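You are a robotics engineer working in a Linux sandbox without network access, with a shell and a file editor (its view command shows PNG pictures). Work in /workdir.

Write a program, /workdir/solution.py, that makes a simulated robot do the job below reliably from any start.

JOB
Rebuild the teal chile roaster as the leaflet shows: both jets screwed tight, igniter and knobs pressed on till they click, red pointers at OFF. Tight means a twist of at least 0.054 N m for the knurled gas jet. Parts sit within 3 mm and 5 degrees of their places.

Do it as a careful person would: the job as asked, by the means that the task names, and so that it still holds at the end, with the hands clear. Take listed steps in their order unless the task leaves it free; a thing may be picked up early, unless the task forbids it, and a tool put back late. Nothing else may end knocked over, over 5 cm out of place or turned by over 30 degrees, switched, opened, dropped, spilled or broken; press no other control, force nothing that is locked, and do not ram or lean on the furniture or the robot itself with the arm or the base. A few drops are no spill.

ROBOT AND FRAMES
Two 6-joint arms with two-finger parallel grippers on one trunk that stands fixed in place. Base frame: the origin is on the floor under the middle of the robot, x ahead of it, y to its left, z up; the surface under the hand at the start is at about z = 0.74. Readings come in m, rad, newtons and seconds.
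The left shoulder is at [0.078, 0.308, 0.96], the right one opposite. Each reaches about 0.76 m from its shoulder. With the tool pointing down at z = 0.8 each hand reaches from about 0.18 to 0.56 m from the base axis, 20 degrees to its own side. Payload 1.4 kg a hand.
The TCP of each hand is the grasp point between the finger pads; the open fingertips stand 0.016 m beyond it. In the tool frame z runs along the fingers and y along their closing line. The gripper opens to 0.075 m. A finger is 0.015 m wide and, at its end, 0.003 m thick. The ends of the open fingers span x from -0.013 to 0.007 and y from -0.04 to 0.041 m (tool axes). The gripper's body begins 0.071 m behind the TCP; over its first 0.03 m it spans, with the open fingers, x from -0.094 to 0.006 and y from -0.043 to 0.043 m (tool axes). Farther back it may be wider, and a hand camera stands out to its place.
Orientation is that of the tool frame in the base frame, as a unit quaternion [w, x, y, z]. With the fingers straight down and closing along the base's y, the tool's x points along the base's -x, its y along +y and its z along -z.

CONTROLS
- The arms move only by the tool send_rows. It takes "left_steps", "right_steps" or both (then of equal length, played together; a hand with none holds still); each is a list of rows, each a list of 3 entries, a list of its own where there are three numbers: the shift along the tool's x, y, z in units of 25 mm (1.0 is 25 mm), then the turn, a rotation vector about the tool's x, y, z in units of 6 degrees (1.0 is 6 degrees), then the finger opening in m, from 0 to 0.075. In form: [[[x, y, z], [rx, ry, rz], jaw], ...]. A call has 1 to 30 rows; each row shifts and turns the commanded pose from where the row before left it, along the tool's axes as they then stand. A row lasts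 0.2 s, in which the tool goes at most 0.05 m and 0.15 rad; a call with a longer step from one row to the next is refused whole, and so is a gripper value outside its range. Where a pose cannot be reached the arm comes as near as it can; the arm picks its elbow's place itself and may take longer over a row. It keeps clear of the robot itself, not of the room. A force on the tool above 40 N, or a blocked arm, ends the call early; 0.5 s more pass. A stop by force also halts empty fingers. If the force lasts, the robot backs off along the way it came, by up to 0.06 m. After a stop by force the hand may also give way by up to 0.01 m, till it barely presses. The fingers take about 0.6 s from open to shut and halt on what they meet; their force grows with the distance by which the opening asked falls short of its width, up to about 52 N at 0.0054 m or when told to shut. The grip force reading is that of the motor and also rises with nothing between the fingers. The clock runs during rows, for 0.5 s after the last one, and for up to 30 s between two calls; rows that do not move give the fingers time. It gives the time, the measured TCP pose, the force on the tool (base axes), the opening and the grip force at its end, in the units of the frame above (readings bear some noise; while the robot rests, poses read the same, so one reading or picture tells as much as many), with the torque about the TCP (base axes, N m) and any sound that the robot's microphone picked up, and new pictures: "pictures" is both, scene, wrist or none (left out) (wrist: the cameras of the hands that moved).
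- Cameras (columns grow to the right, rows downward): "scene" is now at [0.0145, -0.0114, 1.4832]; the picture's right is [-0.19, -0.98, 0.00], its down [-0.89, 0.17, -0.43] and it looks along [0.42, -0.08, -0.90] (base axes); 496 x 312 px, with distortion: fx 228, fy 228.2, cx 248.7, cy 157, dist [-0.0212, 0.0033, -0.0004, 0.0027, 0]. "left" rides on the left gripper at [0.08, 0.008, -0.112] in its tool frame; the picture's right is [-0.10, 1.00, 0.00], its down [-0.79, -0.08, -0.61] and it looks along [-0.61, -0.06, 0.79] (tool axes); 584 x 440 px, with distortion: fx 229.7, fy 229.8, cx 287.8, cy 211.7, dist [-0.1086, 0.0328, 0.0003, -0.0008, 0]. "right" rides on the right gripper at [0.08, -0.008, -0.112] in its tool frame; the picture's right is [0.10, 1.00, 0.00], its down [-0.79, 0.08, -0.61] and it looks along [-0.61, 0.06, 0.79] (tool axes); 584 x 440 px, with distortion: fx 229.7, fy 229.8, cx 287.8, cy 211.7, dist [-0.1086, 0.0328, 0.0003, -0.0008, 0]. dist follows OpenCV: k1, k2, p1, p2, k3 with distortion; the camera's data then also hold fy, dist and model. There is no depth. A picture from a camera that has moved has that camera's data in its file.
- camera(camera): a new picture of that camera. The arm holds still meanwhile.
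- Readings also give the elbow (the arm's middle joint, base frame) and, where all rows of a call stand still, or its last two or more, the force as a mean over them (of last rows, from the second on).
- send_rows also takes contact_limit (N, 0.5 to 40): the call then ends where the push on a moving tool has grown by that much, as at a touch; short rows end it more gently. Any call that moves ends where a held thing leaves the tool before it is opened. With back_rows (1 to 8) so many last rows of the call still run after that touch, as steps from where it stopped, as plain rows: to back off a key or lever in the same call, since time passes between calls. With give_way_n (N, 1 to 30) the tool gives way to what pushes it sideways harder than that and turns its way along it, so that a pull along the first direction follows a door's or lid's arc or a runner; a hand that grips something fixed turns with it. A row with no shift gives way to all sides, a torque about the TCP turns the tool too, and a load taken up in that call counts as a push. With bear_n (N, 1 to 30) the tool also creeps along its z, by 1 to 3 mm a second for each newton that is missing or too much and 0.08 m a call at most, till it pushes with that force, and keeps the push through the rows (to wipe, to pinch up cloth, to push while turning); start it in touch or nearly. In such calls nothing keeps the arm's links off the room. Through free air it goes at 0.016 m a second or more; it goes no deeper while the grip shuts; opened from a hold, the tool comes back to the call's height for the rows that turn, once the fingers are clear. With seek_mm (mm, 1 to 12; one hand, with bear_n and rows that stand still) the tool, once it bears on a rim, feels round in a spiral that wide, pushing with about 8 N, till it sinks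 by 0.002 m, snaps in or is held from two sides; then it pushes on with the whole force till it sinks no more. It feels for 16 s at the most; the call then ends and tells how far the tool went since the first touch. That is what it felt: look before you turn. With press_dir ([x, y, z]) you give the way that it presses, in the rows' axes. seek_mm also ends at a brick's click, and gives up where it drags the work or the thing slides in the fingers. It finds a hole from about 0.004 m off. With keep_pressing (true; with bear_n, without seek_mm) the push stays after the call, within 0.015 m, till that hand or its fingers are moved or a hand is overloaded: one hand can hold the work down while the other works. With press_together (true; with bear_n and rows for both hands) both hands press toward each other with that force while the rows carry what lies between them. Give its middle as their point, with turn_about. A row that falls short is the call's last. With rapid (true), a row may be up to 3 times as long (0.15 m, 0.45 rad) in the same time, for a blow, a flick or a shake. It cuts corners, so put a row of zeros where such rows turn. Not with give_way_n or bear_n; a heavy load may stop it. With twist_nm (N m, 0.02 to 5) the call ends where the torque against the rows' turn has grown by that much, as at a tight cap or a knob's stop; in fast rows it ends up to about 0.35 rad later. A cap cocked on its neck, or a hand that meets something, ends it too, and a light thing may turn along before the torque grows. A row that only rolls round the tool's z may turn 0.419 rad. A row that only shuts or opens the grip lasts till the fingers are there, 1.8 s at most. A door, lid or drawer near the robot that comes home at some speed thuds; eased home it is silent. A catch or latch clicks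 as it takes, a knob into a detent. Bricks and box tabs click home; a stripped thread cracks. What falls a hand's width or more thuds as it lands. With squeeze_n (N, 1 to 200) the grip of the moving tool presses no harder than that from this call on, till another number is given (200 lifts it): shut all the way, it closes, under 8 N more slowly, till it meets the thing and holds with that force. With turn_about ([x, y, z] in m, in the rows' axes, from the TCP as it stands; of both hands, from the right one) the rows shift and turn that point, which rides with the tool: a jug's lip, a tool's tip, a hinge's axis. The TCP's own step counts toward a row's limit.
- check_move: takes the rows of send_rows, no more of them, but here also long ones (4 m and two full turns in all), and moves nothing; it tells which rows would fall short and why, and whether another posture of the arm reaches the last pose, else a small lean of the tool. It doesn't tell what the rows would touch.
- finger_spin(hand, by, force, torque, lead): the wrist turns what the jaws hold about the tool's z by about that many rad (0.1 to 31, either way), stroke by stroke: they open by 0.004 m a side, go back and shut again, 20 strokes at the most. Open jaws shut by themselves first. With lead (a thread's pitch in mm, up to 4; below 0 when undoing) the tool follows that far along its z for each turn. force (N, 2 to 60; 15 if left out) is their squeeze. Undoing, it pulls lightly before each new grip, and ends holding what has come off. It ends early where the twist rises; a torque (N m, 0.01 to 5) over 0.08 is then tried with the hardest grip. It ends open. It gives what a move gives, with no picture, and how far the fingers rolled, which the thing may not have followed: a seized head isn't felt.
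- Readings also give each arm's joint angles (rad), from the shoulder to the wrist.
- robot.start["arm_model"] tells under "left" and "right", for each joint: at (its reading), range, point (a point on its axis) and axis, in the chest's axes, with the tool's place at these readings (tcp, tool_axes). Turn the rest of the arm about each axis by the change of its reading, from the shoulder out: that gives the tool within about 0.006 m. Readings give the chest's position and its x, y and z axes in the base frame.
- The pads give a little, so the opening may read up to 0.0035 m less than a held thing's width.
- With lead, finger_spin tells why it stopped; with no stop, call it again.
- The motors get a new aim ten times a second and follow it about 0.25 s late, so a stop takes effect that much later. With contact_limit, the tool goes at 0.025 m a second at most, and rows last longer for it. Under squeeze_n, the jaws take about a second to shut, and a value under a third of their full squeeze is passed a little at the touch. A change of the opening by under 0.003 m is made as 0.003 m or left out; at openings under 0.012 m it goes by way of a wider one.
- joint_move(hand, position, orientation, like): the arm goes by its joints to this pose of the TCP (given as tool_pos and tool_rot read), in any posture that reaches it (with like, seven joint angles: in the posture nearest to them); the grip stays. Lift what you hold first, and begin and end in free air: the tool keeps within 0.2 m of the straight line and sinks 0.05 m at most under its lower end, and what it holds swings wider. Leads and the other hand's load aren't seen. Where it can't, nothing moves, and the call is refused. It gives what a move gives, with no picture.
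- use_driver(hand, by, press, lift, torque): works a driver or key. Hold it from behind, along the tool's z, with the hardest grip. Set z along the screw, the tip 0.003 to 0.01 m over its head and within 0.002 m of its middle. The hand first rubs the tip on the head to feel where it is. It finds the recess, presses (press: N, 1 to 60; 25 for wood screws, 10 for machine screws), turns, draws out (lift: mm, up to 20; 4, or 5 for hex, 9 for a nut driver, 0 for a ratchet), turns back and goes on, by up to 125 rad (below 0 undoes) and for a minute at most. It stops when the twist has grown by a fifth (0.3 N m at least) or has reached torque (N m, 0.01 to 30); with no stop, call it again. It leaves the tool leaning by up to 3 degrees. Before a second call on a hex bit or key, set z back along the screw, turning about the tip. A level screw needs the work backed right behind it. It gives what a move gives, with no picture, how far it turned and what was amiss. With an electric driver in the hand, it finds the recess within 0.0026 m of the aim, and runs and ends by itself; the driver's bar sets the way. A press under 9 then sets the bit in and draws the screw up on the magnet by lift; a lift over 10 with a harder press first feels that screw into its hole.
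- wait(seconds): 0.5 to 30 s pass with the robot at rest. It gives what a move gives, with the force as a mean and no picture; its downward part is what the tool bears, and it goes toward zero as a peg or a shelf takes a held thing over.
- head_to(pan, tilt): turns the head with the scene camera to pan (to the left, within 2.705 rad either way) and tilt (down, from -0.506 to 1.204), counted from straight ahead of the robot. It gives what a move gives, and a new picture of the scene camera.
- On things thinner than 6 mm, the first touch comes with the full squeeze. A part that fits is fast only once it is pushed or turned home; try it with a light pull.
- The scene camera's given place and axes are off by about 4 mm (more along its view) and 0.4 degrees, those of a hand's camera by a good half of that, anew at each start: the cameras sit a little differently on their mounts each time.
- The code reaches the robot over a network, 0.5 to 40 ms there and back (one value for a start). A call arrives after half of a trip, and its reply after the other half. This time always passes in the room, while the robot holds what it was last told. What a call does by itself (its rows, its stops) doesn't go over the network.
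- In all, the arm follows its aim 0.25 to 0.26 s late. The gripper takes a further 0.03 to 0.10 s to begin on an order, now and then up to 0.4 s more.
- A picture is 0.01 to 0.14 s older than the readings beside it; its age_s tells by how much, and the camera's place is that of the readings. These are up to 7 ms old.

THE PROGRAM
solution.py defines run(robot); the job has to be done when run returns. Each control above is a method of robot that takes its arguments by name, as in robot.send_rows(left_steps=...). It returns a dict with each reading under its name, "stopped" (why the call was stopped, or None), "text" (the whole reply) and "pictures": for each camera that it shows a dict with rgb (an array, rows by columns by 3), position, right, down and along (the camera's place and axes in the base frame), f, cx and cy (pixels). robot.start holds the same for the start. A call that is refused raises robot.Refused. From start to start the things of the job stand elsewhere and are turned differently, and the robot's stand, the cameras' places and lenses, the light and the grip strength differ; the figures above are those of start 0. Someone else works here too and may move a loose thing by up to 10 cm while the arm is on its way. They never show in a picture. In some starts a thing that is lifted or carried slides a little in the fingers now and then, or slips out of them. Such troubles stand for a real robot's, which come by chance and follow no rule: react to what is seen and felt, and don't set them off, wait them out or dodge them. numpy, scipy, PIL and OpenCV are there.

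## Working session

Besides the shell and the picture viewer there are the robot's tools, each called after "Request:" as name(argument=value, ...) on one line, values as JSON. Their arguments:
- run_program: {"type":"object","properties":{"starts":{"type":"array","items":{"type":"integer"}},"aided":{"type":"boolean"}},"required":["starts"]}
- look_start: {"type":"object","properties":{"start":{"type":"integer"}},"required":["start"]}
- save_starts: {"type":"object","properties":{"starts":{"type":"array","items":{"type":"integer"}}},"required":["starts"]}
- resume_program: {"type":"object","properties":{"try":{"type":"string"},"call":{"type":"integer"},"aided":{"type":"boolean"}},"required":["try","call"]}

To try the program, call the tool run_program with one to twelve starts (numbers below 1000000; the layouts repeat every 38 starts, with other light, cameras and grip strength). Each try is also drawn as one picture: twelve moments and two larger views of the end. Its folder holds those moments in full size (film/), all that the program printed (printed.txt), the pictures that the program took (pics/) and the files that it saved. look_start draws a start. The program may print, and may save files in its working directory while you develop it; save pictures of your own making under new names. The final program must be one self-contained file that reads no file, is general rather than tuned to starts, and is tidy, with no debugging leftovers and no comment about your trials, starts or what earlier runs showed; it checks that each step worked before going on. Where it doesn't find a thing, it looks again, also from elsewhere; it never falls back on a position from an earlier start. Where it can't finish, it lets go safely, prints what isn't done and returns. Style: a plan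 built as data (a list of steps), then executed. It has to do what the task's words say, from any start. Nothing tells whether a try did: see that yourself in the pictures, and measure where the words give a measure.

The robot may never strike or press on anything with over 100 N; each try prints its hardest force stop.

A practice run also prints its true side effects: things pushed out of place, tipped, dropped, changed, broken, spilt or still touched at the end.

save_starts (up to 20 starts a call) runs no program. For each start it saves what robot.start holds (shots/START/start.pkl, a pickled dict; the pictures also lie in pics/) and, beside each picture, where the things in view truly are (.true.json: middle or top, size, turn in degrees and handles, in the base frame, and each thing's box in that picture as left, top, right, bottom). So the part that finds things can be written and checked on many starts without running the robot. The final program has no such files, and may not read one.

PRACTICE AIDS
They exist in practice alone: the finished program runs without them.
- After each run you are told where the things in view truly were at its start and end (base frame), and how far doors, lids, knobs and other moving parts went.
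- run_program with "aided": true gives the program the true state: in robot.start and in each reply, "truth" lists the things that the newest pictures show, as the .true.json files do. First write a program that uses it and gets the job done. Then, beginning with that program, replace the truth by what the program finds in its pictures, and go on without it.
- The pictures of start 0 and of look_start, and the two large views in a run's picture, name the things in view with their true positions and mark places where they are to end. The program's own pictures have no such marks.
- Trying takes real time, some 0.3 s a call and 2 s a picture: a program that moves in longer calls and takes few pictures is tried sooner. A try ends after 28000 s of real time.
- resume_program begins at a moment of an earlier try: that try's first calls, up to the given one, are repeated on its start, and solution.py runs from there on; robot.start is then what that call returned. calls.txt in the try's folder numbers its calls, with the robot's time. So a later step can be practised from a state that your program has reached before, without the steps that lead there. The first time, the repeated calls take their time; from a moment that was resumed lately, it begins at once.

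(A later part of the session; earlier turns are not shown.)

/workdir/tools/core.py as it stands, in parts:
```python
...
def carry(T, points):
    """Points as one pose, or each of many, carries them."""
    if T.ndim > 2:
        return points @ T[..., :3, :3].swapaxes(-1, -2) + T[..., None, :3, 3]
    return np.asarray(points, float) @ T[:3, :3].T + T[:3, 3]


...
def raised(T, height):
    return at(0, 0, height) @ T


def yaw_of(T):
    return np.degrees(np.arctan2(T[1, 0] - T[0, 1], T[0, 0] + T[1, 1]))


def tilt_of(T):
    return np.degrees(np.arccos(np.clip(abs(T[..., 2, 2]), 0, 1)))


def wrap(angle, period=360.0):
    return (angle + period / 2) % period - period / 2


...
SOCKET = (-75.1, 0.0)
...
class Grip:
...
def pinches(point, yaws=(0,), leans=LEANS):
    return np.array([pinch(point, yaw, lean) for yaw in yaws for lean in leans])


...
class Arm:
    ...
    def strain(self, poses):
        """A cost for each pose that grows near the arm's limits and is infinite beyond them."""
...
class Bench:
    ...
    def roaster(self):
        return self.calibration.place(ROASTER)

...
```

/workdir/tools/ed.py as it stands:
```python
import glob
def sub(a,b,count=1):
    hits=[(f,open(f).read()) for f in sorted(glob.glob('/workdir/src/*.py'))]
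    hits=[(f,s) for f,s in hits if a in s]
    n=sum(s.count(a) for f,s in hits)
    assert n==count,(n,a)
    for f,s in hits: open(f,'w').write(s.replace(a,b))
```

```bash
cd /workdir && cat src/80_bench.py
```

```text
# --------------------------------------------------------------- the bench

TABLE_PLACES = grid((490, 0), (330, 570), 3).reshape(-1, 3)
LEFTWARD, RIGHTWARD, FORWARD, DOWNWARD = (0.3, 0.8, -1), (0.3, -0.8, -1), (0.9, 0, -1), (0, 0, -1)    # looks
ARMS_APART = 155.0    # the robot keeps the middles of its arms about so far from each other
VIEW_ATTITUDES = np.array([hand_pose((0, 0, 0), yaw, lean) @ at(0, 0, 0, roll)
                           for yaw in range(-75, 76, 25) for lean in range(0, 61, 5)
                           for roll in range(-90, 91, 30)])


class Bench:
    """Both arms, and what their cameras have told about the things on the table."""

    def __init__(self, robot):
        self.robot, self.calibration = robot, Calibration()
        self.arms = [Arm(robot, side, self.calibration) for side in SHOULDER]
        self.loose = []     # parts that lie about
        self.fitted = []    # steps whose parts sit on their seats
        self.rejected = []  # steps whose parts were found to sit badly, once for each time
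        self.last_place = {}    # where each kind of part was last known to be
        self.surveyed = False    # whether the roaster has been looked for since it was last seen

    @property
    def roaster(self):
        return self.calibration.place(ROASTER)

    @property
    def carrier(self):
        """The arm that holds a part, if any does."""
        return next((arm for arm in self.arms if arm.load), None)

    def fixtures(self, without=None):
        return ([(landmark.shape, self.calibration.place(landmark)) for landmark in LANDMARKS]
                + [(step.kind.shape, self.roaster @ step.seat) for step in self.fitted
                   if step is not without])

    def bodies(self, without=None):
        poses = {part: part.pose for part in self.loose}
        poses.update({arm.load: arm.pose @ arm.held for arm in self.arms if arm.load})
        return self.fixtures(without) + [(part.kind.shape, pose) for part, pose in poses.items()
                                         if part is not without]

    def around(self, arm, without=None):
        """What lies in an arm's view or way. That includes the other hand while it holds something."""
        return self.bodies(without) + self.busy_hand(self.other(arm))

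    def busy_hand(self, arm):
        return [(hand_shape(round(arm.width)), arm.pose), (CAMERA_BODY, arm.pose)] if arm.load else []

    def relief(self, without=None, arm=None):
        bodies = self.around(arm, arm.load) if arm else self.bodies(without)
        return Relief([*bodies, (KEEP_OUT, self.calibration.place(BOARD))])

    def free_seats(self, kind):
        return [self.roaster @ step.seat for step in PLAN
                if step.kind is kind and step not in self.fitted]

    def homes(self, kind):
        return [self.calibration.place(STAND) @ home for home in kind.homes]

    def other(self, arm):
        return self.arms[arm is self.arms[0]]

    def nearer_arm(self, point):
        return min(self.arms, key=lambda arm: norm(point - SHOULDER[arm.side]))

    # Moving the cameras

    def park(self, arm):
        pose = hand_pose((250, 450 * arm.sign, 960), 40 * arm.sign, 10)
        if norm(arm.pose[:3, 3] - pose[:3, 3]) > 60:
            arm.follow(arm.way_to(pose, self.relief(arm=arm)))

    def move(self, arm, pose):
        self.park(self.other(arm))
        arm.follow(arm.way_to(pose, self.relief(arm=arm)))

    def viewpoints(self, arm, point, distance, direction):
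        """Poses from which the hand camera sees a point past the fingers, about so, the best first."""
        other, attitudes = self.other(arm), at(0, 0, 0, arm.heading(point)) @ VIEW_ATTITUDES
        sights = attitudes[:, :3, :3] @ (-0.27, 0, 0.96)
        slant = np.degrees(np.arccos(np.clip(sights @ direction / norm(direction), -1, 1)))
        slant += 60 * (cast(self.busy_hand(other), point, -sights)[1] == FINGER)
        backs = np.arange(0, 121, 30)[:, None]
        poses = np.array([attitudes] * len(backs))
        poses[..., :3, 3] = point - (distance + backs[..., None]) * sights - poses[..., :3, :3] @ arm.mount[:3, 3]
        cost = (slant + 0.15 * backs + 3 * arm.strain(poses) + 3 * norm(arm.angles(poses) - arm.q)).ravel()
        poses = poses.reshape(-1, 4, 4)[cost < np.inf]
        cost = cost[cost < np.inf]
        cost[self.relief(arm=arm).clearance(poses, arm.outline(), 22) < 20] = np.inf
        if other.load:
            gap = norm(skeleton(arm.side, poses)[:, :, None] - skeleton(other.side, other.pose)).min((1, 2))
            cost += np.interp(gap - ARMS_APART, (0, 45), (45, 0), left=np.inf)
        return poses[best_apart(carry(poses, np.array([(0, 0, -150)]))[:, 0], -cost, 35, 12)]

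    def look(self, arm, point, distance, direction=DOWNWARD):
        """Take a picture of a point. If the other arm is loaded it stays, and this one goes back the same way."""
        if not arm.load:
            arm.jaw = 75.0
        if not (guest := self.other(arm).load):
            self.park(self.other(arm))
        for pose in self.viewpoints(arm, point, distance, np.array(direction)):
            path = [arm.command, *arm.way_to(pose, self.relief(arm=arm))]
            if not guest or arm.can_follow(path):
                arm.follow(path)
                arm.play([arm.command])
                shot = self.shoot(arm)
                if guest:
                    arm.follow(path[::-1])
                return shot
        raise Unseen("no view of the place can be reached")

    def shoot(self, arm):
        """Take a picture, and by the landmarks in it correct the calibration and the places of things."""
        shot, place = arm.shoot(self.around(arm)), self.calibration.place
        before = {landmark: place(landmark) for landmark in LANDMARKS}
        shot.landmarks = [landmark for landmark in LANDMARKS if self.sight(arm, shot, landmark)]
        self.surveyed &= ROASTER not in shot.landmarks
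        for part in self.loose:
            nearest = min(LANDMARKS, key=lambda landmark: norm((before[landmark] - part.pose)[:3, 3]))
            part.pose = place(nearest) @ inv(before[nearest]) @ part.pose
        arm.locate(shot, self.around(arm))
        return shot

    # Landmarks

    def sight(self, arm, shot, landmark, reach=0):
        """Measure a landmark where it is expected, or up to so far from there."""
        calibration = self.calibration
        calibration.doubt(landmark, 0.15, 0.04)
        expected = calibration.place(landmark)
        H = calibration.sensitivity(arm.side, arm.q, expected[:3, 3], landmark)
        doubt = calibration.spread(H)
        try:
            fits = [fit_edges(shot, landmark, expected, 4 * doubt, (6, 4, 2, 2))]
            if fits[0].score < 0.65:
                fits += [fit_edges(shot, landmark, expected, 4 * doubt, (16, 12, 8, 6, 4, 2, 2))]
            if reach and fits[-1].score < 0.55:
                fits += [fit_edges(shot, landmark, guess, 4 * doubt + spread(10, 1, 0.2, 3),
                                   (10, 8, 6, 4, 3, 2, 2))
                         for guess in landmark.candidates(shot, expected, reach, reach / 10,
                                                          range(-9, 10, 3), 5)]
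        except Unseen:
            return False
        fit = max(fits, key=lambda fit: fit.score)
        seen = twist(fit.pose, expected)
        surprise = seen @ inv(doubt) @ seen
        note("sight " + landmark.name, shot, landmark, fit, seen, surprise)
        if fit.count < 60 or fit.score < np.interp(surprise, (8, 15, 30, 31), (0.32, 0.42, 0.42, 0.55)):
            return False
        if surprise > 30:
            calibration.doubt(landmark, norm(seen[:2]), abs(np.degrees(seen[5])))
        calibration.update(H, seen, fit.information / (4 if landmark is ROASTER else 16))
        arm.locate(shot, self.around(arm))
        return True

    def survey_roaster(self, arm):
        for distance, direction in ((240, DOWNWARD), (320, DOWNWARD), (220, FORWARD)):
            shot = self.look(arm, carry(self.roaster, (-30, 0, 0)), distance, direction)
            if ROASTER in shot.landmarks or self.sight(arm, shot, ROASTER, 55):
                self.surveyed = True
                return
        self.find_landmarks()
        raise Trouble("the roaster was not where it had been")

    def find_landmarks(self):
        """Find the roaster, the board and the stand with the head's camera."""
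        for arm in self.arms:
            self.park(arm)
        missing = list(LANDMARKS)
        for pan, tilt in ((0, 0.95), (0.35, 0.85), (-0.35, 0.85)):
            picture = self.robot.head_to(pan=pan, tilt=tilt)["pictures"]["scene"]
            shot = Shot(picture, camera_pose(picture))
            for landmark in list(missing):
                fit = overview(shot, landmark)
                note("overview " + landmark.name, shot, landmark, fit)
                if fit.score > 0.35:
                    self.calibration.put(landmark, fit.pose, 8, 1.5)
                    missing.remove(landmark)
            if not missing:
                return
        raise Trouble(f"the {missing[0].name} is not in sight")

    def place_lens(self, arm):
        """Measure where the hand camera sits, by its own fingers over the bare table."""
        for y in (300, 360, 240):
            self.move(arm, hand_pose((320, y * arm.sign, 910), -90 * arm.sign))
            shot, hand = arm.shoot([]), arm.pose
            fit = fit_edges(shot, Fingers(arm.width), hand, spread(3, 3, 0.01, 0.01), (10, 6, 4, 2, 2))
            note("fingers", shot, None, fit, (inv(fit.pose) @ hand)[:3, 3])
            if fit.score > 0.55:
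                arm.lens_shift += (inv(fit.pose) @ hand)[:3, 3]
                return
        raise Trouble(f"the {arm.side} fingers can't be made out")

    # Parts

    def rest(self, kind, pose):
        """The pose in which a part would lie about here, and whether it would lie level."""
        seats = [seat for seat in self.free_seats(kind) if abs(seat[2, 3] - pose[2, 3]) < 3]
        for home in self.homes(kind) + seats:
            if norm(home[:2, 3] - pose[:2, 3]) < 6 and pose[2, 2] > 0.98:
                return at(*pose[:2, 3], home[2, 3], yaw_of(pose)), True
        if (rest := kind.rest_like(pose)) is not None:
            ground, placed, under = Relief(self.fixtures()), pose @ inv(rest), carry(rest, kind.surface)
            high = ground.height(carry(placed, under[under[:, 2] < 2])).max()
            borne = ground.height(circle(placed[:3, 3], 4, 3)).min() > high - 1
            if borne and abs(high - placed[2, 3]) < 5 and tilt_of(placed) < kind.lean + 2:
                return at(*placed[:2, 3], high, yaw_of(placed)) @ rest, True
        return self.grounded(kind, pose), False

    def grounded(self, kind, pose):
        """A pose brought into touch with the table or the board, if it lies in them or just above."""
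        points = carry(pose, kind.surface)
        floor = Relief(self.fixtures()).height(points + circle((0, 0, 0), 3, 3)[:, None, :3]).min(0)
        rise = (np.minimum(floor, TABLE + BOARD_TOP) - points[:, 2]).max()
        return raised(pose, rise if rise > -6 else 0)

    def examine(self, arm, shot, kind, pose):
        """Fit a part to a picture, starting from about this pose."""
        def fit(pose, reaches, aslant):
            pose, level = (self.grounded(kind, pose), False) if aslant else self.rest(kind, pose)
            doubt = spread(6, 0.5, 0.5, 8) if level else spread(6, 3, 8, 8)
            return fit_edges(shot, kind, pose, doubt + arm.spread_at(pose[:3, 3]), reaches)

        def turned_fit(pose, aslant):
            pose = kind.best_turn(shot, fit(pose, (9, 6, 4, 3, 2), aslant).pose)[0]
            return fit(pose, (9, 5, 3, 2, 2) if kind is SCREEN else (3, 2, 2), aslant)

        first = turned_fit(pose, False)
        if 0.25 < first.score < 0.6 and (second := turned_fit(first.pose, True)).score > first.score + 0.15:
            return second
        return first

    def remeasure(self, arm, shot, part):
        """Fit a known part anew, or forget it if the picture does not show it there."""
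        fit = best_nearby(lambda pose: self.examine(arm, shot, part.kind, pose), part.pose)
        note("again " + part.kind.name, shot, part.kind, fit)
        if fit.score > (0.3 if norm((fit.pose - part.pose)[:3, 3]) < 4 else 0.45):
            part.pose = self.rest(part.kind, fit.pose)[0]
        else:
            self.forget(part)
        return fit

    def forget(self, part):
        self.loose.remove(part)
        self.last_place[part.kind] = part.pose[:3, 3]

    def missing(self, kind):
        there = self.loose + self.fitted + [arm.load for arm in self.arms if arm.load]
        return kind.count - sum(thing.kind is kind for thing in there)

    def take_stock(self, arm, shot):
        """Measure the known parts in a picture anew, and look for those that are missing."""
        shot.blank(self.fixtures())
        for part in [part for part in self.loose if part.kind.in_view(shot, part.pose, 20)]:
            self.remeasure(arm, shot, part)
        arm.locate(shot, self.bodies())
        shot.blank(self.bodies())
        for kind in KINDS:
            # The roaster's top is full of fittings, so it is searched only for what was lost up there.
            lost_high = kind in self.last_place and self.last_place[kind][2] > ROASTER.level - 20
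            seats = [seat @ at(0, 0, 0, turn) for seat in self.free_seats(kind)
                     for turn in {0, *kind.spare_turns} if lost_high]
            self.admit(arm, shot, kind, self.homes(kind) + seats)
            if self.missing(kind):
                places = self.open_places(shot)
                places = places[lost_high | (places[:, 2] < ROASTER.level - 20)]
                self.admit(arm, shot, kind, [guess for rest in kind.rests[:1 if kind is JET else None] for guess in
                                             kind.guesses(shot, headings(rest, ROUND, 15), places, 4)])

    def open_places(self, shot):
        """Places in a picture where no known part lies."""
        places = TABLE_PLACES.copy()
        places[:, 2] = Relief(self.fixtures()).height(places)
        places = places[(self.relief().height(places) == places[:, 2]) & (norm(places - shot.eye) < 420)]
        return places[shot.inside(shot.project(places))]

    def admit(self, arm, shot, kind, guesses):
        """Take on the missing parts that a picture shows near these guesses, the clearest first."""
        def evidence(fit):
            return fit.score + kind.likeness(shot, fit.pose)[0]

        fits = [self.examine(arm, shot, kind, kind.best_turn(shot, guess)[0]) for guess in guesses
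                if self.missing(kind) and kind.in_view(shot, guess)]
        for fit in sorted(fits, key=evidence, reverse=True):
            note("stock " + kind.name, shot, kind, fit, evidence(fit))
            new = all(norm((part.pose - fit.pose)[:3, 3]) > 10 for part in self.loose if part.kind is kind)
            clear = fit.score > 0.45 and evidence(fit) > kind.enough and kind.best_turn(shot, fit.pose)[1]
            if new and clear and self.missing(kind):
                astray = all(norm((fit.pose - home)[:3, 3]) > 6 for home in self.homes(kind))
                self.loose.append(Part(kind, self.rest(kind, fit.pose)[0], astray and kind in (JET, IGNITER)))
                arm.locate(shot, self.bodies())
                shot.blank([(kind.shape, fit.pose)])

    def survey_parts(self):
        for landmark, x in ((STAND, -20), (STAND, 160), (BOARD, -110), (BOARD, 70)):
            point = carry(self.calibration.place(landmark), (x, 0, 10))
            arm = self.nearer_arm(point)
            self.take_stock(arm, self.look(arm, point, 260))

    def search(self, kind):
        """The loose parts of a kind. If none is known, look over the table, nearest places first."""
        near = np.r_[self.last_place.get(kind, self.roaster[:3, 3])[:2], TABLE + 20]
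        points = grid((460, 0), (220, 420), (220, 210)).reshape(-1, 3) + (0, 0, TABLE + 20)
        points = [near, *sorted(points, key=lambda point: norm(point - near))]
        while not (parts := [part for part in self.loose if part.kind is kind]):
            if not points:
                self.last_place[kind] = self.roaster[:3, 3]
                raise Trouble(f"no {kind.name} is to be found")
            arm = self.nearer_arm(points[0])
            self.take_stock(arm, self.look(arm, points.pop(0), 260))
        for part in parts:
            if part.doubtful:
                self.study(part)
        return parts

    def study(self, part):
        """Tell from three sides how a small part lies."""
        kind, arm = part.kind, self.nearer_arm(part.pose[:3, 3])
        point, shots = carry(part.pose, kind.surface.mean(0)), []
        for direction in (LEFTWARD, RIGHTWARD, FORWARD):
            shots.append(self.look(arm, point, 140, direction))
            shots[-1].blank(self.bodies(without=part))
        places = grid(point[:2], 30, 1.5).reshape(-1, 3)
        places[:, 2] = Relief(self.fixtures()).height(places)
        merit, pose = likeliest_rest(kind, shots, places)
        note("study", shots, kind, merit, pose)
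        part.pose, part.doubtful = pose if merit > 1 else part.pose, False

    def inspect(self, arm, kind, pose, directions):
        """Measure a part on the roaster from some sides. Gives its pose there, if it was seen."""
        doubt, seen = spread(3, 3, 4, 5), False
        for direction in directions:
            middle = carry(self.roaster @ pose, kind.surface.mean(0))
            shot = self.look(arm, middle, 150 + kind.radius, direction)
            guess = self.roaster @ pose
            fit = best_nearby(lambda start: fit_edges(shot, kind, guess, doubt, (8, 5, 3, 2, 2), start), guess)
            note("inspect " + kind.name, shot, kind, fit)
            if fit.score > 0.4:
                pose, seen = inv(self.roaster) @ fit.pose, True
                doubt = inv(inv(doubt) + fit.information / 4) + spread(0.4, 0.4, 0.4, 0.4)
        return pose if seen else None


def best_nearby(fit_from, pose):
    """The fit from a pose or, if that one is poor, from a little to the side if that is better."""
    fit = fit_from(pose)
    if fit.score > 0.7:
        return fit
    others = [fit_from(at(*shift, 0) @ pose) for shift in ((5, 0), (-5, 0), (0, 5), (0, -5))]
    return max([fit, *others], key=lambda other: other.score + 0.05 * (other is fit))


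def likeliest_rest(kind, shots, places):
    """The level pose at one of these places that suits all pictures best, after its merit."""
    options = []
    for rest in kind.rests:
        for attitude in headings(rest, kind.symmetry, 20):
            likeness = np.mean([kind.likeness(shot, attitude, places) for shot in shots], 0)
            pose = frame(places[likeness.argmax()]) @ attitude
            fits = [fit_edges(shot, kind, pose, spread(1.5, 0.7, 0.7, 5), (6, 4, 2, 2)) for shot in shots]
            mean = nudge(pose, np.mean([twist(fit.pose, pose) for fit in fits], 0))
            options.append((likeness.max() + np.mean([fit.score for fit in fits]), mean))
    return max(options, key=lambda option: option[0])


def overview(shot, landmark):
    """The best fit of a landmark anywhere in a picture of the whole table."""
    fits = [Fit(None, 0.0, 0, None)]
    for yaw in (0, 180) if landmark is ROASTER else (0,):
        middle = at(520, 0, landmark.level, yaw)
        for rough in landmark.candidates(shot, middle, (200, 420), 12, (-5, 5), 2):
            fits += [fit_edges(shot, landmark, guess, spread(10, 2, 0.5, 5), (6, 4, 3, 2, 2))
                     for guess in landmark.candidates(shot, rough, 16, 4, range(-15, 16, 3), 1)]
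    return max(fits, key=lambda fit: fit.score)
```

```bash
cd /workdir && cat src/82_route.py src/90_plan.py src/95_run.py; cat tools/dr.py; python tools/lg.py 051 23 0 | cut -c1-200 | head -60
```

```text
# ----------------------------------------------------- planning the grasps

EXTRA_MOVE = 25.0    # the cost of setting a part down once more
CRAMPED, HOPELESS = 50.0, 200.0


def hand_costs(arm, poses, opening, relief):
    """What it costs to bring the open hand down to each of these poses."""
    lean = np.degrees(np.arccos(np.clip(-poses[..., 2, 2], -1, 1)))
    gaze = np.degrees(np.arccos(np.clip(poses[..., 2, :3] @ (0.54, 0, -0.84), -1, 1)))
    cost = (arm.strain(poses) + 0.5 * np.minimum(arm.strain(drawn_back(poses, 25)), 100)
            + 0.15 * lean + 0.3 * np.maximum(0, gaze - 80))
    for pose in arm.failures:
        cost += np.interp(norm(carry(poses, HAND_CORNERS) - carry(pose, HAND_CORNERS)).max(-1), (20, 45), (30, 0))
    near = (cost < np.inf) & (lean < 74)
    tips, rest = hand_points(opening)
    for points, margin, room, price in ((tips, 1, 1.5, 100), (tips, 2, 0, 2), (tips, 4, 0, 0.5),
                                        (rest, 4, 3, 30), (rest, 9, 15, 0.5)):
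        lack = np.maximum(0, room - relief.clearance(poses[near], points, margin))
        cost[near] += price * np.minimum(lack, 10)
    return np.where(near, cost, np.inf)


class Route:
    """The cheapest way of a part to its seat, if need be with a new grasp on the way."""

    def __init__(self, bench, part, step):
        self.part, self.kind, self.arm = part, part.kind, bench.carrier
        self.relief = bench.relief(without=part)
        self.ways = list(itertools.product(bench.arms, self.kind.grips))
        self.stations = [bench.roaster @ step.seat]
        self.solve()
        if self.cost > EXTRA_MOVE + 10:
            self.stations += self.spare_seats(bench) + self.spare_places(bench)
            self.solve()

    def spare_seats(self, bench):
        others = [other.pose for other in bench.loose if other is not self.part]
        return [seat @ at(0, 0, 0, turn) for seat in bench.free_seats(self.kind)
                if all(norm((seat - pose)[:3, 3]) > 20 for pose in others)
                for turn in self.kind.spare_turns]

    def spare_places(self, bench):
        """Poses on bare table near the robot."""
        radius, rest = self.kind.radius, self.kind.rest_like(self.part.pose)
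        places = grid((380, 0), (160, 420), 20).reshape(-1, 3) + (0, 0, TABLE)
        places = places[(self.relief.height(places, radius + 25) == TABLE) & (places[:, 0] > 180 + radius)]
        if len(places) == 0 or rest is None:
            return []
        crowding = sum(self.relief.height(places, radius + more) > TABLE for more in (50, 80))
        merit = -abs(places[:, 0] - 300) - abs(abs(places[:, 1]) - 200) / 2 - 60 * crowding
        return [frame(places[k]) @ attitude for k in best_apart(places, merit, 120, 5)
                for attitude in headings(rest, self.kind.symmetry, 30)]

    def costs(self, arm, grip, pose, grasps, relief):
        """Rows for the part's equal turns, and columns for the grasps."""
        return grip.risk + hand_costs(arm, pose @ self.kind.turns[:, None] @ grasps, grip.opening, relief)

    def solve(self):
        """Find what it costs to go on from each station, and from that the best next move."""
        tables = [np.array([self.costs(arm, grip, station, grip.poses, self.relief).min(0)
                            for station in self.stations]) for arm, grip in self.ways]
        onward = np.r_[0, np.full(len(self.stations) - 1, np.inf)]
        for _ in range(4):
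            after = [(1.5 * table + onward[:, None]).min(0) for table in tables]
            again = np.min([(table + then).min(1) for table, then in zip(tables, after)], 0)
            onward = np.minimum(onward, again + EXTRA_MOVE)
        if self.arm and self.arm.load:
            self.choose_station(onward)
        else:
            self.choose_grasp(after)

    def choose_grasp(self, after):
        options, self.cramped = [], True
        for (arm, grip), then in zip(self.ways, after):
            first = self.costs(arm, grip, self.part.pose, grip.poses, self.relief)
            cost = first + then
            self.cramped &= not np.any((first < CRAMPED + grip.risk) & (cost < HOPELESS))
            turn, grasp = np.unravel_index(cost.argmin(), cost.shape)
            options.append((cost.min(), arm, grip, self.kind.turns[turn] @ grip.poses[grasp]))
        self.cost, self.arm, self.grip, self.grasp = min(options, key=lambda option: option[0])

    def choose_station(self, onward):
        """Where to set the part down as it now sits in the hand, and at which of its equal turns."""
        cost = np.array([self.costs(self.arm, self.arm.hold, station, inv(self.arm.held)[None], self.relief)
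                         for station in self.stations])[..., 0] * 1.5 + onward[:, None]
        station, turn = np.unravel_index(cost.argmin(), cost.shape)
        self.cost, self.final = cost.min(), station == 0
        self.station = self.stations[station] @ self.kind.turns[turn]


RAKE = Grip(np.array([at(-gap, 0, 7) @ frame(w=(0, np.radians(tilt), 0)) @ pinch((9, 0, 0), yaw, lean)
                      for gap in (3, 5, 7) for tilt in (0, 10) for yaw in (90, 270) for lean in (-15, 0, 15, 30)]),
            0, 18)


def plan_rake(bench, part):
    """Cost, arm, first pose and pull of the best way to roll a lying part to where it can be taken."""
    kind, relief, options = part.kind, bench.relief(without=part), []
    middle = carry(part.pose, kind.shape[0].core().mean(0))
    ground = at(*middle[:2], middle[2] - kind.radius, yaw_of(part.pose @ inv(ALONG_X)))
    for arm, heading in itertools.product(bench.arms, (60, 75, 90, 105, 120, 240, 255, 270, 285, 300)):
        way = (ground @ at(0, 0, 0, heading))[:3, 0]
        starts = np.vstack([ground @ at(x, 0, 0, heading) @ RAKE.poses for x in (-6, 0, 6)])
        lead = np.tile(carry(RAKE.poses, PADS[:3, 3][None])[:, 0, 0], 3)
        first = hand_costs(arm, starts, RAKE.opening, relief) + 3 * lead + 0.1 * abs(heading % 180 - 90)
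        worst = 0
        for length in (8, 13, 20, 30, 42) if first.min() < 2 * HOPELESS else ():
            pull = frame(length * way)
            worst = np.maximum(worst, hand_costs(arm, pull @ starts, RAKE.opening, relief))
            cost = first + worst + min(
                hand_costs(arm, pull @ part.pose @ grip.poses, grip.opening, relief).min() for grip in kind.grips)
            options.append((cost.min() - 0.1 * length, arm, starts[cost.argmin()], pull))
    return min(options, key=lambda option: option[0], default=(np.inf, None, None, None))


# ---------------------------------------------------------------- the plan

@dataclass(eq=False)
class Step:
    name: str
    kind: Kind
    seat: np.ndarray
    fasten: object = None


def slot(angle):
    return at(0, 0, 0, angle) @ at(101.65, 0, 1, 180)


PLAN = [
    Step("screw in the left gas jet", JET, at(*STUDS[0], 3), screw),
    Step("screw in the right gas jet", JET, at(*STUDS[1], 3), screw),
    Step("press in the igniter", IGNITER, at(*SOCKET, 2), press),
    Step("set the burner body over the jets", BURNER, at(0, 0, 0)),
    Step("set on the large flame ring", LARGE_RING, at(0, 0, 24)),
    Step("set on the large flame cover", LARGE_COVER, at(0, 0, 32)),
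    Step("set on the small flame ring", SMALL_RING, at(0, 0, 36)),
    Step("set on the small flame cover", SMALL_COVER, at(0, 0, 44)),
    Step("put in the back left pan support", SUPPORT, slot(45)),
    Step("put in the back right pan support", SUPPORT, slot(315)),
    Step("put in the front left pan support", SUPPORT, slot(135)),
    Step("put in the front right pan support", SUPPORT, slot(225)),
    Step("press on the left knob", KNOB, at(*STEMS[0], 3), press),
    Step("press on the right knob", KNOB, at(*STEMS[1], 3), press),
    Step("lay the screen on the supports", SCREEN, at(0, 0, 70.5, -90)),
]


# ---------------------------------------------------------- doing the plan

PATIENCE = 10    # troubles that one piece of work may meet


def get_bearings(bench):
    bench.find_landmarks()
    for arm in bench.arms:
        bench.place_lens(arm)
        bench.survey_roaster(arm)


def seat_part(bench, step):
    for _ in range(12):
        (deliver if bench.carrier else fetch)(bench, step)
        if step in bench.fitted:
            return
    raise Trouble(f"the {step.kind.name} does not get nearer to its seat")


def recover(bench, trouble):
    """After a trouble: stop pushing, see what the hands still hold, and lift them clear."""
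    for arm in bench.arms:
        arm.bias = np.zeros(6)
        if arm.pose[2, 3] > 930 and not arm.load:
            continue
        arm.relax()
        if arm.load and not arm.hold.fits(arm.width):
            bench.last_place[arm.load.kind], arm.load = arm.pose[:3, 3], None
        arm.weight = arm.load.kind.weight if arm.load else 0.0
        if not arm.load and arm.jaw == 0:
            arm.grip(arm.width + 12)
        arm.line((raised if arm.load else drawn_back)(arm.pose, 30))
    if isinstance(trouble, Unseen):
        arm = bench.carrier or bench.nearer_arm(bench.roaster[:3, 3])
        try:
            bench.survey_roaster(arm)
        except Unseen:
            bench.survey_roaster(bench.other(arm))


def persist(bench, work, *arguments):
    """Do a piece of work, and after a trouble go on with it from where things then stand."""
    trouble = None
    for _ in range(PATIENCE):
        try:
            if trouble:
                recover(bench, trouble)
            return work(bench, *arguments)
        except (Trouble, bench.robot.Refused) as error:
            note("TROUBLE", str(error))
            trouble = error
    raise Trouble(str(trouble))


def stand_back(bench):
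    """Put back what a hand still holds, and take both hands out of the way."""
    if bench.carrier:
        put_back(bench)
    for arm in bench.arms:
        bench.park(arm)


def run(robot):
    bench, todo = Bench(robot), list(PLAN)
    try:
        for work in (get_bearings, bring_roaster, Bench.survey_parts):
            persist(bench, work)
        for step in PLAN:
            persist(bench, seat_part, step)
            if step.fasten:
                persist(bench, step.fasten, step)
            todo.remove(step)
    except Trouble as trouble:
        print(f"Stopped, because {trouble}. Not done:", *(step.name for step in todo), sep="\n- ")
    try:
        persist(bench, stand_back)
    except Trouble as trouble:
        print(f"The hands are not out of the way, because {trouble}.")
"""logging harness around core.run for practice runs"""
import sys; sys.path.insert(0,'/workdir/tools')
from dv import *
import dv, core, traceback
LOG=[None]; BENCH=[None]; T0=time.time()
def say(*a):
    print(f'#{REC[0].n} t{REC[0].t:.0f}',*a,file=LOG[0],flush=True)
DEADLINE=[1e9]; CAP=[None]
class Overtime(Exception): pass
class Rec2(Rec):
    def __getattr__(s,name):
        if name.startswith('_'): raise AttributeError(name)
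        if name=='Refused': return s._r.Refused
        def f(**k):
            if s.t>DEADLINE[0]: DEADLINE[0]=1e9; raise Overtime()
            try: r=getattr(s._r,name)(**k)
            except s._r.Refused as e: s.n+=1; say('REFUSED',name,str(e)[:300]); raise
            s.n+=1; s.log.append((name,{a:b for a,b in k.items() if 'steps' not in a},{a:b for a,b in r.items() if a not in('pictures','text')})); s.t=r.get('time_s',s.t)
            if r.get('truth') is not None and r.get('pictures'): s.truth=r['truth']
            extra=' | '.join(l for l in r['text'].split('\n') if l.strip() and not l.startswith(('left_','right_','chest','time_s','head pan','left joints','right joints','stops so far')))
            if extra and name not in('camera','head_to') or r.get('stopped'): say('   **',name,extra[:300])
            return r
        return f
NAMES={getattr(core,v).name:k for k,v in KINDNAMES.items()}
def middle(kind): return np.r_[((kind.surface.min(0)+kind.surface.max(0))/2)[:2],HEIGHT[kind.name]/2]
def versus(kind,pose):
    c=carry(pose,middle(kind)); ts=[t for t in REC[0].truth if t['name']==NAMES[kind.name]]
    if not ts: return ''
    t=min(ts,key=lambda t:norm(1000*np.array(t['centre'])-c)); p=1000*np.array(t['centre'])
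    out='| err %s'%(c-p)
    R=[x for x in REC[0].truth if x['name']=='chile roaster']
    if R:
        R=true_roaster(R); l=carry(inv(R),p)
        if abs(l[0]+32)<150 and abs(l[1])<130: out+=' rel %s true %s'%(carry(inv(BENCH[0].roaster),c)-l,l-(0,0,middle(kind)[2]))
    out+=' tilt %.0f'%t['tilt']
    if kind.symmetry!=ROUND: out+=' dyaw %.1f'%wrap(yaw_of(pose)-yaw_of(part_pose(t)),180)
    return out
def show(x):
    return fmt(x) if isinstance(x,np.ndarray) and x.shape==(4,4) else fmtw(x) if isinstance(x,np.ndarray) and x.shape==(6,) else '%.2f'%x if isinstance(x,float) else x
PICS={}
def keep(tag,shot,pose):
    rec=REC[0]
    if id(shot.rgb) not in PICS: PICS[id(shot.rgb)]=(shot.rgb,cv2.imencode('.jpg',shot.rgb,[cv2.IMWRITE_JPEG_QUALITY,97,cv2.IMWRITE_JPEG_SAMPLING_FACTOR,cv2.IMWRITE_JPEG_SAMPLING_FACTOR_444])[1])
    rec.notes.append(dict(tag=tag,n=rec.n,jpg=PICS[id(shot.rgb)][1],pic=dict(f=shot.focal[0],fy=shot.focal[1],cx=shot.centre[0],cy=shot.centre[1],dist=shot.dist),cam=shot.pose.copy(),
        bodies=[(shape_name(s),p) for s,p in shot.bodies],pose=pose,truth=rec.truth,roaster=BENCH[0].roaster,width=[a.width for a in BENCH[0].arms]))
    for k in list(PICS)[:-3]: del PICS[k]
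def shape_name(s):
    if s is CAMERA_BODY: return 'camera'
    for m in (*KINDS,*LANDMARKS):
        if m.shape is s: return m.name
    return next(w for w in range(-5,82) if hand_shape(w) is s)
def named(n): return CAMERA_BODY if n=='camera' else hand_shape(n) if isinstance(n,int) else next(m for m in (*KINDS,*LANDMARKS) if m.name==n).shape
def reshot(n): return Shot(dict(n['pic'],rgb=cv2.imdecode(n['jpg'],1)),n['cam'],[(named(s),p) for s,p in n['bodies']])
def _note(tag,*a):
    if len(a)>=3 and isinstance(a[2],Fit):
        shot,model,fit=a[:3]
        if fit.pose is None: return say(tag,'none')
        if tag.startswith('sight') and (fit.count<60 or (model is not ROASTER and fit.score<0.42)): return
        if tag.startswith('stock') and fit.score<0.3: return
        extra=versus(model,fit.pose) if isinstance(model,Kind) else ''
        R=[x for x in REC[0].truth if x['name']=='chile roaster']
        if model is ROASTER and R: extra='| err '+fmtw(twist(BENCH[0].roaster,true_roaster(R)))
        say(tag,*([] if tag.startswith('sight') else [fmt(fit.pose)]),'s%.2f n%d'%(fit.score,fit.count),*map(show,a[3:]),extra); keep(tag,shot,fit.pose)
    elif tag=='study':
        shots,kind,merit,pose=a; say('study',kind.name,fmt(pose),'%.2f'%merit,versus(kind,pose))
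        for sh in shots: keep('study '+kind.name,sh,pose)
    elif tag in('poised','lowered'):
        b,arm,station,x=a; say(tag,fmtw(twist(inv(b.roaster)@arm.pose@arm.held,station)),show(x),'w%.1f'%arm.width,'bend %.2f'%arm.q[2])
    else: say(tag,*map(show,a))
core.note=_note
_Bench=core.Bench
def go(robot,body=None,state=None):
    LOG[0]=open('log.txt','w')
    class B(_Bench):
        def __new__(cls,r):
            if state:
                b=pickle.load(open(glob.glob('/workdir/runs/'+state)[0],'rb')); b.robot._r=robot; REC[0]=b.robot
            else: b=_Bench(r)
            BENCH[0]=b; return b
    REC[0]=Rec2(robot); core.Bench=B
    persist=core.persist
    def logged(bench,work,*a):
        say('=====',work.__name__,*[s.name for s in a],'real %.0f cpu %.0f'%(time.time()-T0,time.process_time())); DEADLINE[0]=REC[0].t+CAP[0] if CAP[0] else 1e9; return persist(bench,work,*a)
    core.persist=logged
    try:
        if body: body(B(REC[0]))
        else: core.run(REC[0])
    except Exception: traceback.print_exc(); traceback.print_exc(file=LOG[0])
    finally:
        say('end real %.0f cpu %.0f'%(time.time()-T0,time.process_time())); pickle.dump(REC[0].notes,open('notes.pkl','wb')); pickle.dump(REC[0].log[1:],open('log.pkl','wb'))
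HEIGHT={'gas jet':16,'igniter':32,'burner body':43,'large flame ring':14,'large flame cover':12,'small flame ring':14,'small flame cover':14,'pan support':77,'gas knob':28,'roasting screen':36}
def truly(step):
    k=step.kind; m=middle(k).copy(); m[2]=HEIGHT[k.name]/2; R=[x for x in REC[0].truth if x['name']=='chile roaster']
    ts=[t for t in REC[0].truth if t['name']==NAMES[k.name]]
    if not R or not ts: return None
    offs=[(carry(inv(true_roaster(R)),1000*np.array(t['centre']))-carry(step.seat,m),t['tilt']) for t in ts]
    return min(offs,key=lambda o:norm(o[0]))
_confirm=core.confirm
OVERRULE=[False]
def confirm2(bench,arm,step,part):
    try: _confirm(bench,arm,step,part); ok=True
    except Trouble as e: ok=False; err=e
    t=truly(step)
    if t is not None:
        good=norm(t[0][:2])<3.3 and abs(t[0][2])<2.5 and t[1]<5
        say('verdict',ok,good,t[0],t[1])
        if good and not ok and OVERRULE[0]:
            if part in bench.loose: bench.loose.remove(part)
            bench.fitted.append(step); return
    if not ok: raise err
core.confirm=confirm2
def steps(ks):
    def body(b):
        for work in (get_bearings,bring_roaster,Bench.survey_parts): core.persist(b,work)
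        for k in ks:
            try:
                core.persist(b,seat_part,PLAN[k])
                if PLAN[k].fasten: core.persist(b,PLAN[k].fasten,PLAN[k])
            except (Trouble,Overtime) as e:
                say('TROUBLE GIVEN UP',repr(e))
                if isinstance(e,Overtime): core.recover(b,e)
                try: core.persist(b,stand_back)
                except (Trouble,Overtime) as e: say('TROUBLE STUCK',repr(e)); return
                if 2<k<8 or k<2:
                    pass
        core.persist(b,stand_back)
    return body
##### 051_start23
#0 t0 get_bearings:
#14 t31 bring_roaster: #70BLK END t122 real 145 cpu 4
```

```bash
cd /workdir && cat runs/051_start23/log.txt | cut -c1-260; cat runs/051_start9/log.txt | cut -c1-260 | tail -22; cat tools/h_full.py; cat solution.py
```

```text
#0 t0 ===== get_bearings real 0 cpu 0
#3 t6 overview roaster (597.8 -100.0 797.4 | yaw 178.5 tilt 0.1) s0.79 n450 | err (-588.3 106.2 0.0 | -0.0 -0.0 -178.0)
#3 t6 overview board (616.2 193.6 740.4 | yaw 0.0 tilt 0.2) s0.90 n183 
#3 t6 overview stand (502.5 -405.2 740.0 | yaw 2.6 tilt 0.0) s0.90 n80 
#5 t12 fingers (319.2 305.8 915.7 | yaw 65.4 tilt 0.4) s0.91 n96 [-4.   0.1  3.4] 
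#8 t16 sight roaster s0.51 n396 (-10.8 -2.3 -0.5 | -1.1 1.8 -1.4) 1.71 | err (9.5 6.2 0.0 | 0.0 0.0 0.5)
#8 t16 sight stand s0.87 n156 (7.9 1.6 0.9 | 0.1 0.6 1.1) 3.93 
#11 t28 fingers (322.2 -302.7 912.0 | yaw -99.8 tilt 0.3) s0.91 n96 [-0.3  2.1  0.8] 
#14 t31 sight roaster s0.85 n395 (-2.7 1.2 2.3 | 0.8 -1.6 -0.3) 1.14 | err (5.0 4.0 0.0 | 0.0 0.0 -0.4)
#14 t31 ===== bring_roaster real 36 cpu 3
#17 t37 sight roaster s0.51 n306 (-0.8 1.8 3.8 | 0.4 0.5 -0.0) 4.01 | err (2.9 3.1 0.0 | 0.0 0.0 -0.2)
#17 t37 sight board s0.52 n78 (-3.0 7.4 0.4 | 0.1 0.1 1.5) 3.22 
#22 t47 reached (0.4 0.5 -1.4 | -0.0 0.1 0.0)
#23 t48 gripped 17.60 18.80 (0.1 0.5 -1.6 | -0.0 0.1 -0.1)
#32 t60 drag (551.9 -104.3 816.2 | yaw 44.4 tilt 48.8) (3.0 -0.2 0.7 | 0.5 -0.8 -0.3) 17.00 6.00 17.60
#36 t65 sight roaster s0.57 n321 (7.3 0.4 -0.4 | 0.0 0.0 -4.1) 3.01 | err (-3.8 4.0 0.0 | 0.0 0.0 2.8)
#36 t65 sight board s0.47 n127 (2.6 6.2 0.6 | 0.0 -0.3 -0.4) 2.98 
#39 t69 sight roaster s0.60 n327 (-1.4 -0.8 0.4 | -0.2 0.3 0.2) 1.34 | err (1.4 3.9 0.0 | 0.0 0.0 -0.9)
#39 t69 sight board s0.48 n101 (-0.1 -3.4 -0.2 | -0.1 -0.3 -0.1) 2.51 
#43 t76 reached (-0.3 0.1 1.1 | -0.0 0.0 0.0)
#44 t77 gripped 17.60 18.80 (-0.1 -0.0 0.3 | -0.1 -0.0 0.0)
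#55 t92 drag (453.9 -104.7 820.6 | yaw 41.9 tilt 31.1) (7.7 -0.0 1.6 | 0.2 -1.4 0.3) 17.00 6.00 17.60
#59 t96 sight roaster s0.53 n337 (8.2 2.2 1.0 | -0.2 0.2 -3.9) 4.09 | err (-7.8 -0.2 0.0 | 0.0 0.0 4.1)
#59 t96 sight board s0.66 n102 (1.4 -3.3 0.6 | -0.0 -0.3 -0.3) 1.77 
#62 t100 sight roaster s0.66 n320 (0.3 0.1 0.6 | -0.5 0.4 -0.3) 2.26 | err (-1.2 1.5 0.0 | 0.0 0.0 0.5)
#62 t100 sight board s0.75 n60 (-1.5 0.1 -0.1 | -0.0 0.0 0.1) 0.70 
#64 t104 reached (-0.0 -0.6 -0.2 | -0.1 -0.0 -0.2)
#65 t105 gripped 17.60 18.80 (-0.4 -1.1 -0.2 | -0.2 0.1 -0.1)
#70 t113    ** send_rows stopped in row 4 (right hand): the arm was blocked; the commanded pose is now the measured one
#73 t118 drag (378.8 -104.7 820.5 | yaw 60.9 tilt 8.6) (-2.6 0.8 2.3 | 0.6 1.0 1.7) 16.56 8.00 16.80
#77 t122 sight roaster s0.69 n345 (10.2 6.6 -0.1 | -0.1 0.0 -6.7) 8.12 | err (-10.6 -3.6 0.0 | 0.0 0.0 6.3)
#77 t122 end real 145 cpu 4
#4 t9 fingers (319.9 302.3 914.6 | yaw 131.8 tilt 0.2) s0.92 n96 [-1.2  0.7  3.8] 
#7 t13 sight roaster s0.83 n406 (-2.5 -14.0 5.0 | -3.4 -0.7 -0.3) 1.57 | err (1.4 0.2 0.0 | 0.0 0.0 1.0)
#10 t23 fingers (318.8 -299.4 908.8 | yaw -2.4 tilt 0.1) s0.79 n96 [ 0.8 -2.1 -3.2] 
#13 t27 sight roaster s0.72 n409 (-2.3 15.5 3.5 | 1.0 -1.8 -0.0) 2.30 | err (3.4 -1.5 0.0 | 0.0 0.0 0.9)
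#13 t27 sight board s0.52 n113 (2.9 -6.4 2.2 | 0.3 -0.1 0.7) 2.57 
#13 t27 ===== bring_roaster real 31 cpu 2
#17 t40 sight roaster s0.63 n301 (0.8 -2.5 2.4 | -0.7 0.4 0.0) 2.52 | err (1.2 2.0 0.0 | 0.0 0.0 0.8)
#17 t40 sight stand s0.92 n98 (2.7 3.0 0.3 | 0.1 0.1 -0.2) 1.39 
#20 t45 reached (-0.3 -0.2 0.0 | 0.1 0.2 -0.1)
#21 t46 gripped 17.60 18.80 (0.3 -1.2 0.3 | -0.1 0.0 -0.1)
#31 t59 drag (458.2 -1.8 819.5 | yaw -45.2 tilt 40.2) (7.8 0.1 1.2 | -0.8 -0.8 0.7) 17.00 6.00 17.60
#35 t64 sight roaster s0.55 n314 (5.6 -1.2 2.1 | 0.7 -0.3 2.5) 7.42 | err (-6.7 -3.0 0.0 | 0.0 0.0 0.4)
#35 t64 sight stand s0.83 n109 (1.4 -16.9 1.8 | -0.4 -0.0 0.2) 9.98 
#38 t68 sight roaster s0.65 n293 (1.7 6.2 1.4 | 0.0 0.7 -1.8) 37.37 | err (-3.0 -3.0 0.0 | 0.0 0.0 2.5)
#38 t68 sight stand s0.91 n173 (0.3 -2.4 0.5 | -0.0 -0.5 0.2) 5.03 
#42 t76 reached (0.2 -0.5 0.1 | -0.2 -0.1 -0.1)
#43 t76 gripped 17.60 18.80 (0.0 -0.6 -0.1 | -0.2 0.0 -0.1)
#50 t86 drag (384.0 2.3 819.1 | yaw -48.5 tilt 21.7) (1.0 -1.0 0.4 | -0.5 -0.3 -0.1) 16.44 6.00 17.60
#54 t91 sight roaster s0.73 n324 (7.8 1.1 0.2 | -0.1 0.4 -0.0) 2.39 | err (-10.4 0.9 0.0 | 0.0 0.0 -0.1)
#54 t91 sight board s0.98 n62 (-1.0 2.5 -0.3 | -0.0 0.1 0.1) 0.34 
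#54 t91 sight stand s0.87 n63 (-0.6 -3.4 0.2 | -0.1 -0.0 -0.0) 0.59 
#54 t91 end real 115 cpu 3
import sys; sys.path.insert(0,'/workdir/tools')
from dr import *
def run(robot):
    core.PATIENCE=6; OVERRULE[0]=False; CAP[0]=420
    go(robot,steps(range(15)))
import sys,os; sys.path.insert(0,'/workdir/tools')
from dr import *
def run(robot):
    core.PATIENCE=5; CAP[0]=330
    def body(b):
        for work in (get_bearings,bring_roaster): core.persist(b,work)
    go(robot,body)
```

```bash
cd /workdir/tools && cat > /tmp/e1.py <<'EOF'
from ed import sub
sub('''    """A grasp on the igniter's socket or, if need be, on the burner's collar, with room for the pull."""
    across, options = wrap(yaw_of(bench.roaster), 180) - 90 * arm.sign, []
    for point, yaw, grip in (((*SOCKET, 1.5), -45 * arm.sign, Grip(None, 18.8, 33)),
                             ((42.6, 0, 0.5), across, Grip(None, 4.8, 19, risk=50))):
        point = carry(bench.roaster, point)
        grasps = pinches(point, [yaw], range(0, 50, 3))
        cost = (arm.strain(grasps) + arm.strain(raised(grasps, 20)) + 0.5 * tilt_of(grasps) + grip.risk
''','''    """A grasp on the igniter's socket or the burner's collar. Pulled by the one that trails, the roaster veers."""
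    across, options = wrap(yaw_of(bench.roaster), 180) - 90 * arm.sign, []
    for point, yaw, grip in (((*SOCKET, 1.5), -45 * arm.sign, Grip(None, 18.8, 33)),
                             ((42.6, 0, 0.5), across, Grip(None, 4.8, 19))):
        point = carry(bench.roaster, point)
        grasps, trails = pinches(point, [yaw], range(0, 50, 3)), point[0] > bench.roaster[0, 3]
        cost = (arm.strain(grasps) + arm.strain(raised(grasps, 20)) + 0.5 * tilt_of(grasps) + 50 * trails
''')
EOF
PYTHONPATH=. python /tmp/e1.py && cd .. && python tools/build.py && cp tools/h_full.py solution.py && cat tools/build.py
```

```text
2263 lines
import glob,sys
src=''.join(open(f).read() for f in sorted(glob.glob('/workdir/src/*.py')))
open('/workdir/tools/core.py','w').write(src)
if 'final' in sys.argv: open('/workdir/solution.py','w').write(src.rstrip()+'\n')
print(src.count('\n'),'lines')
```

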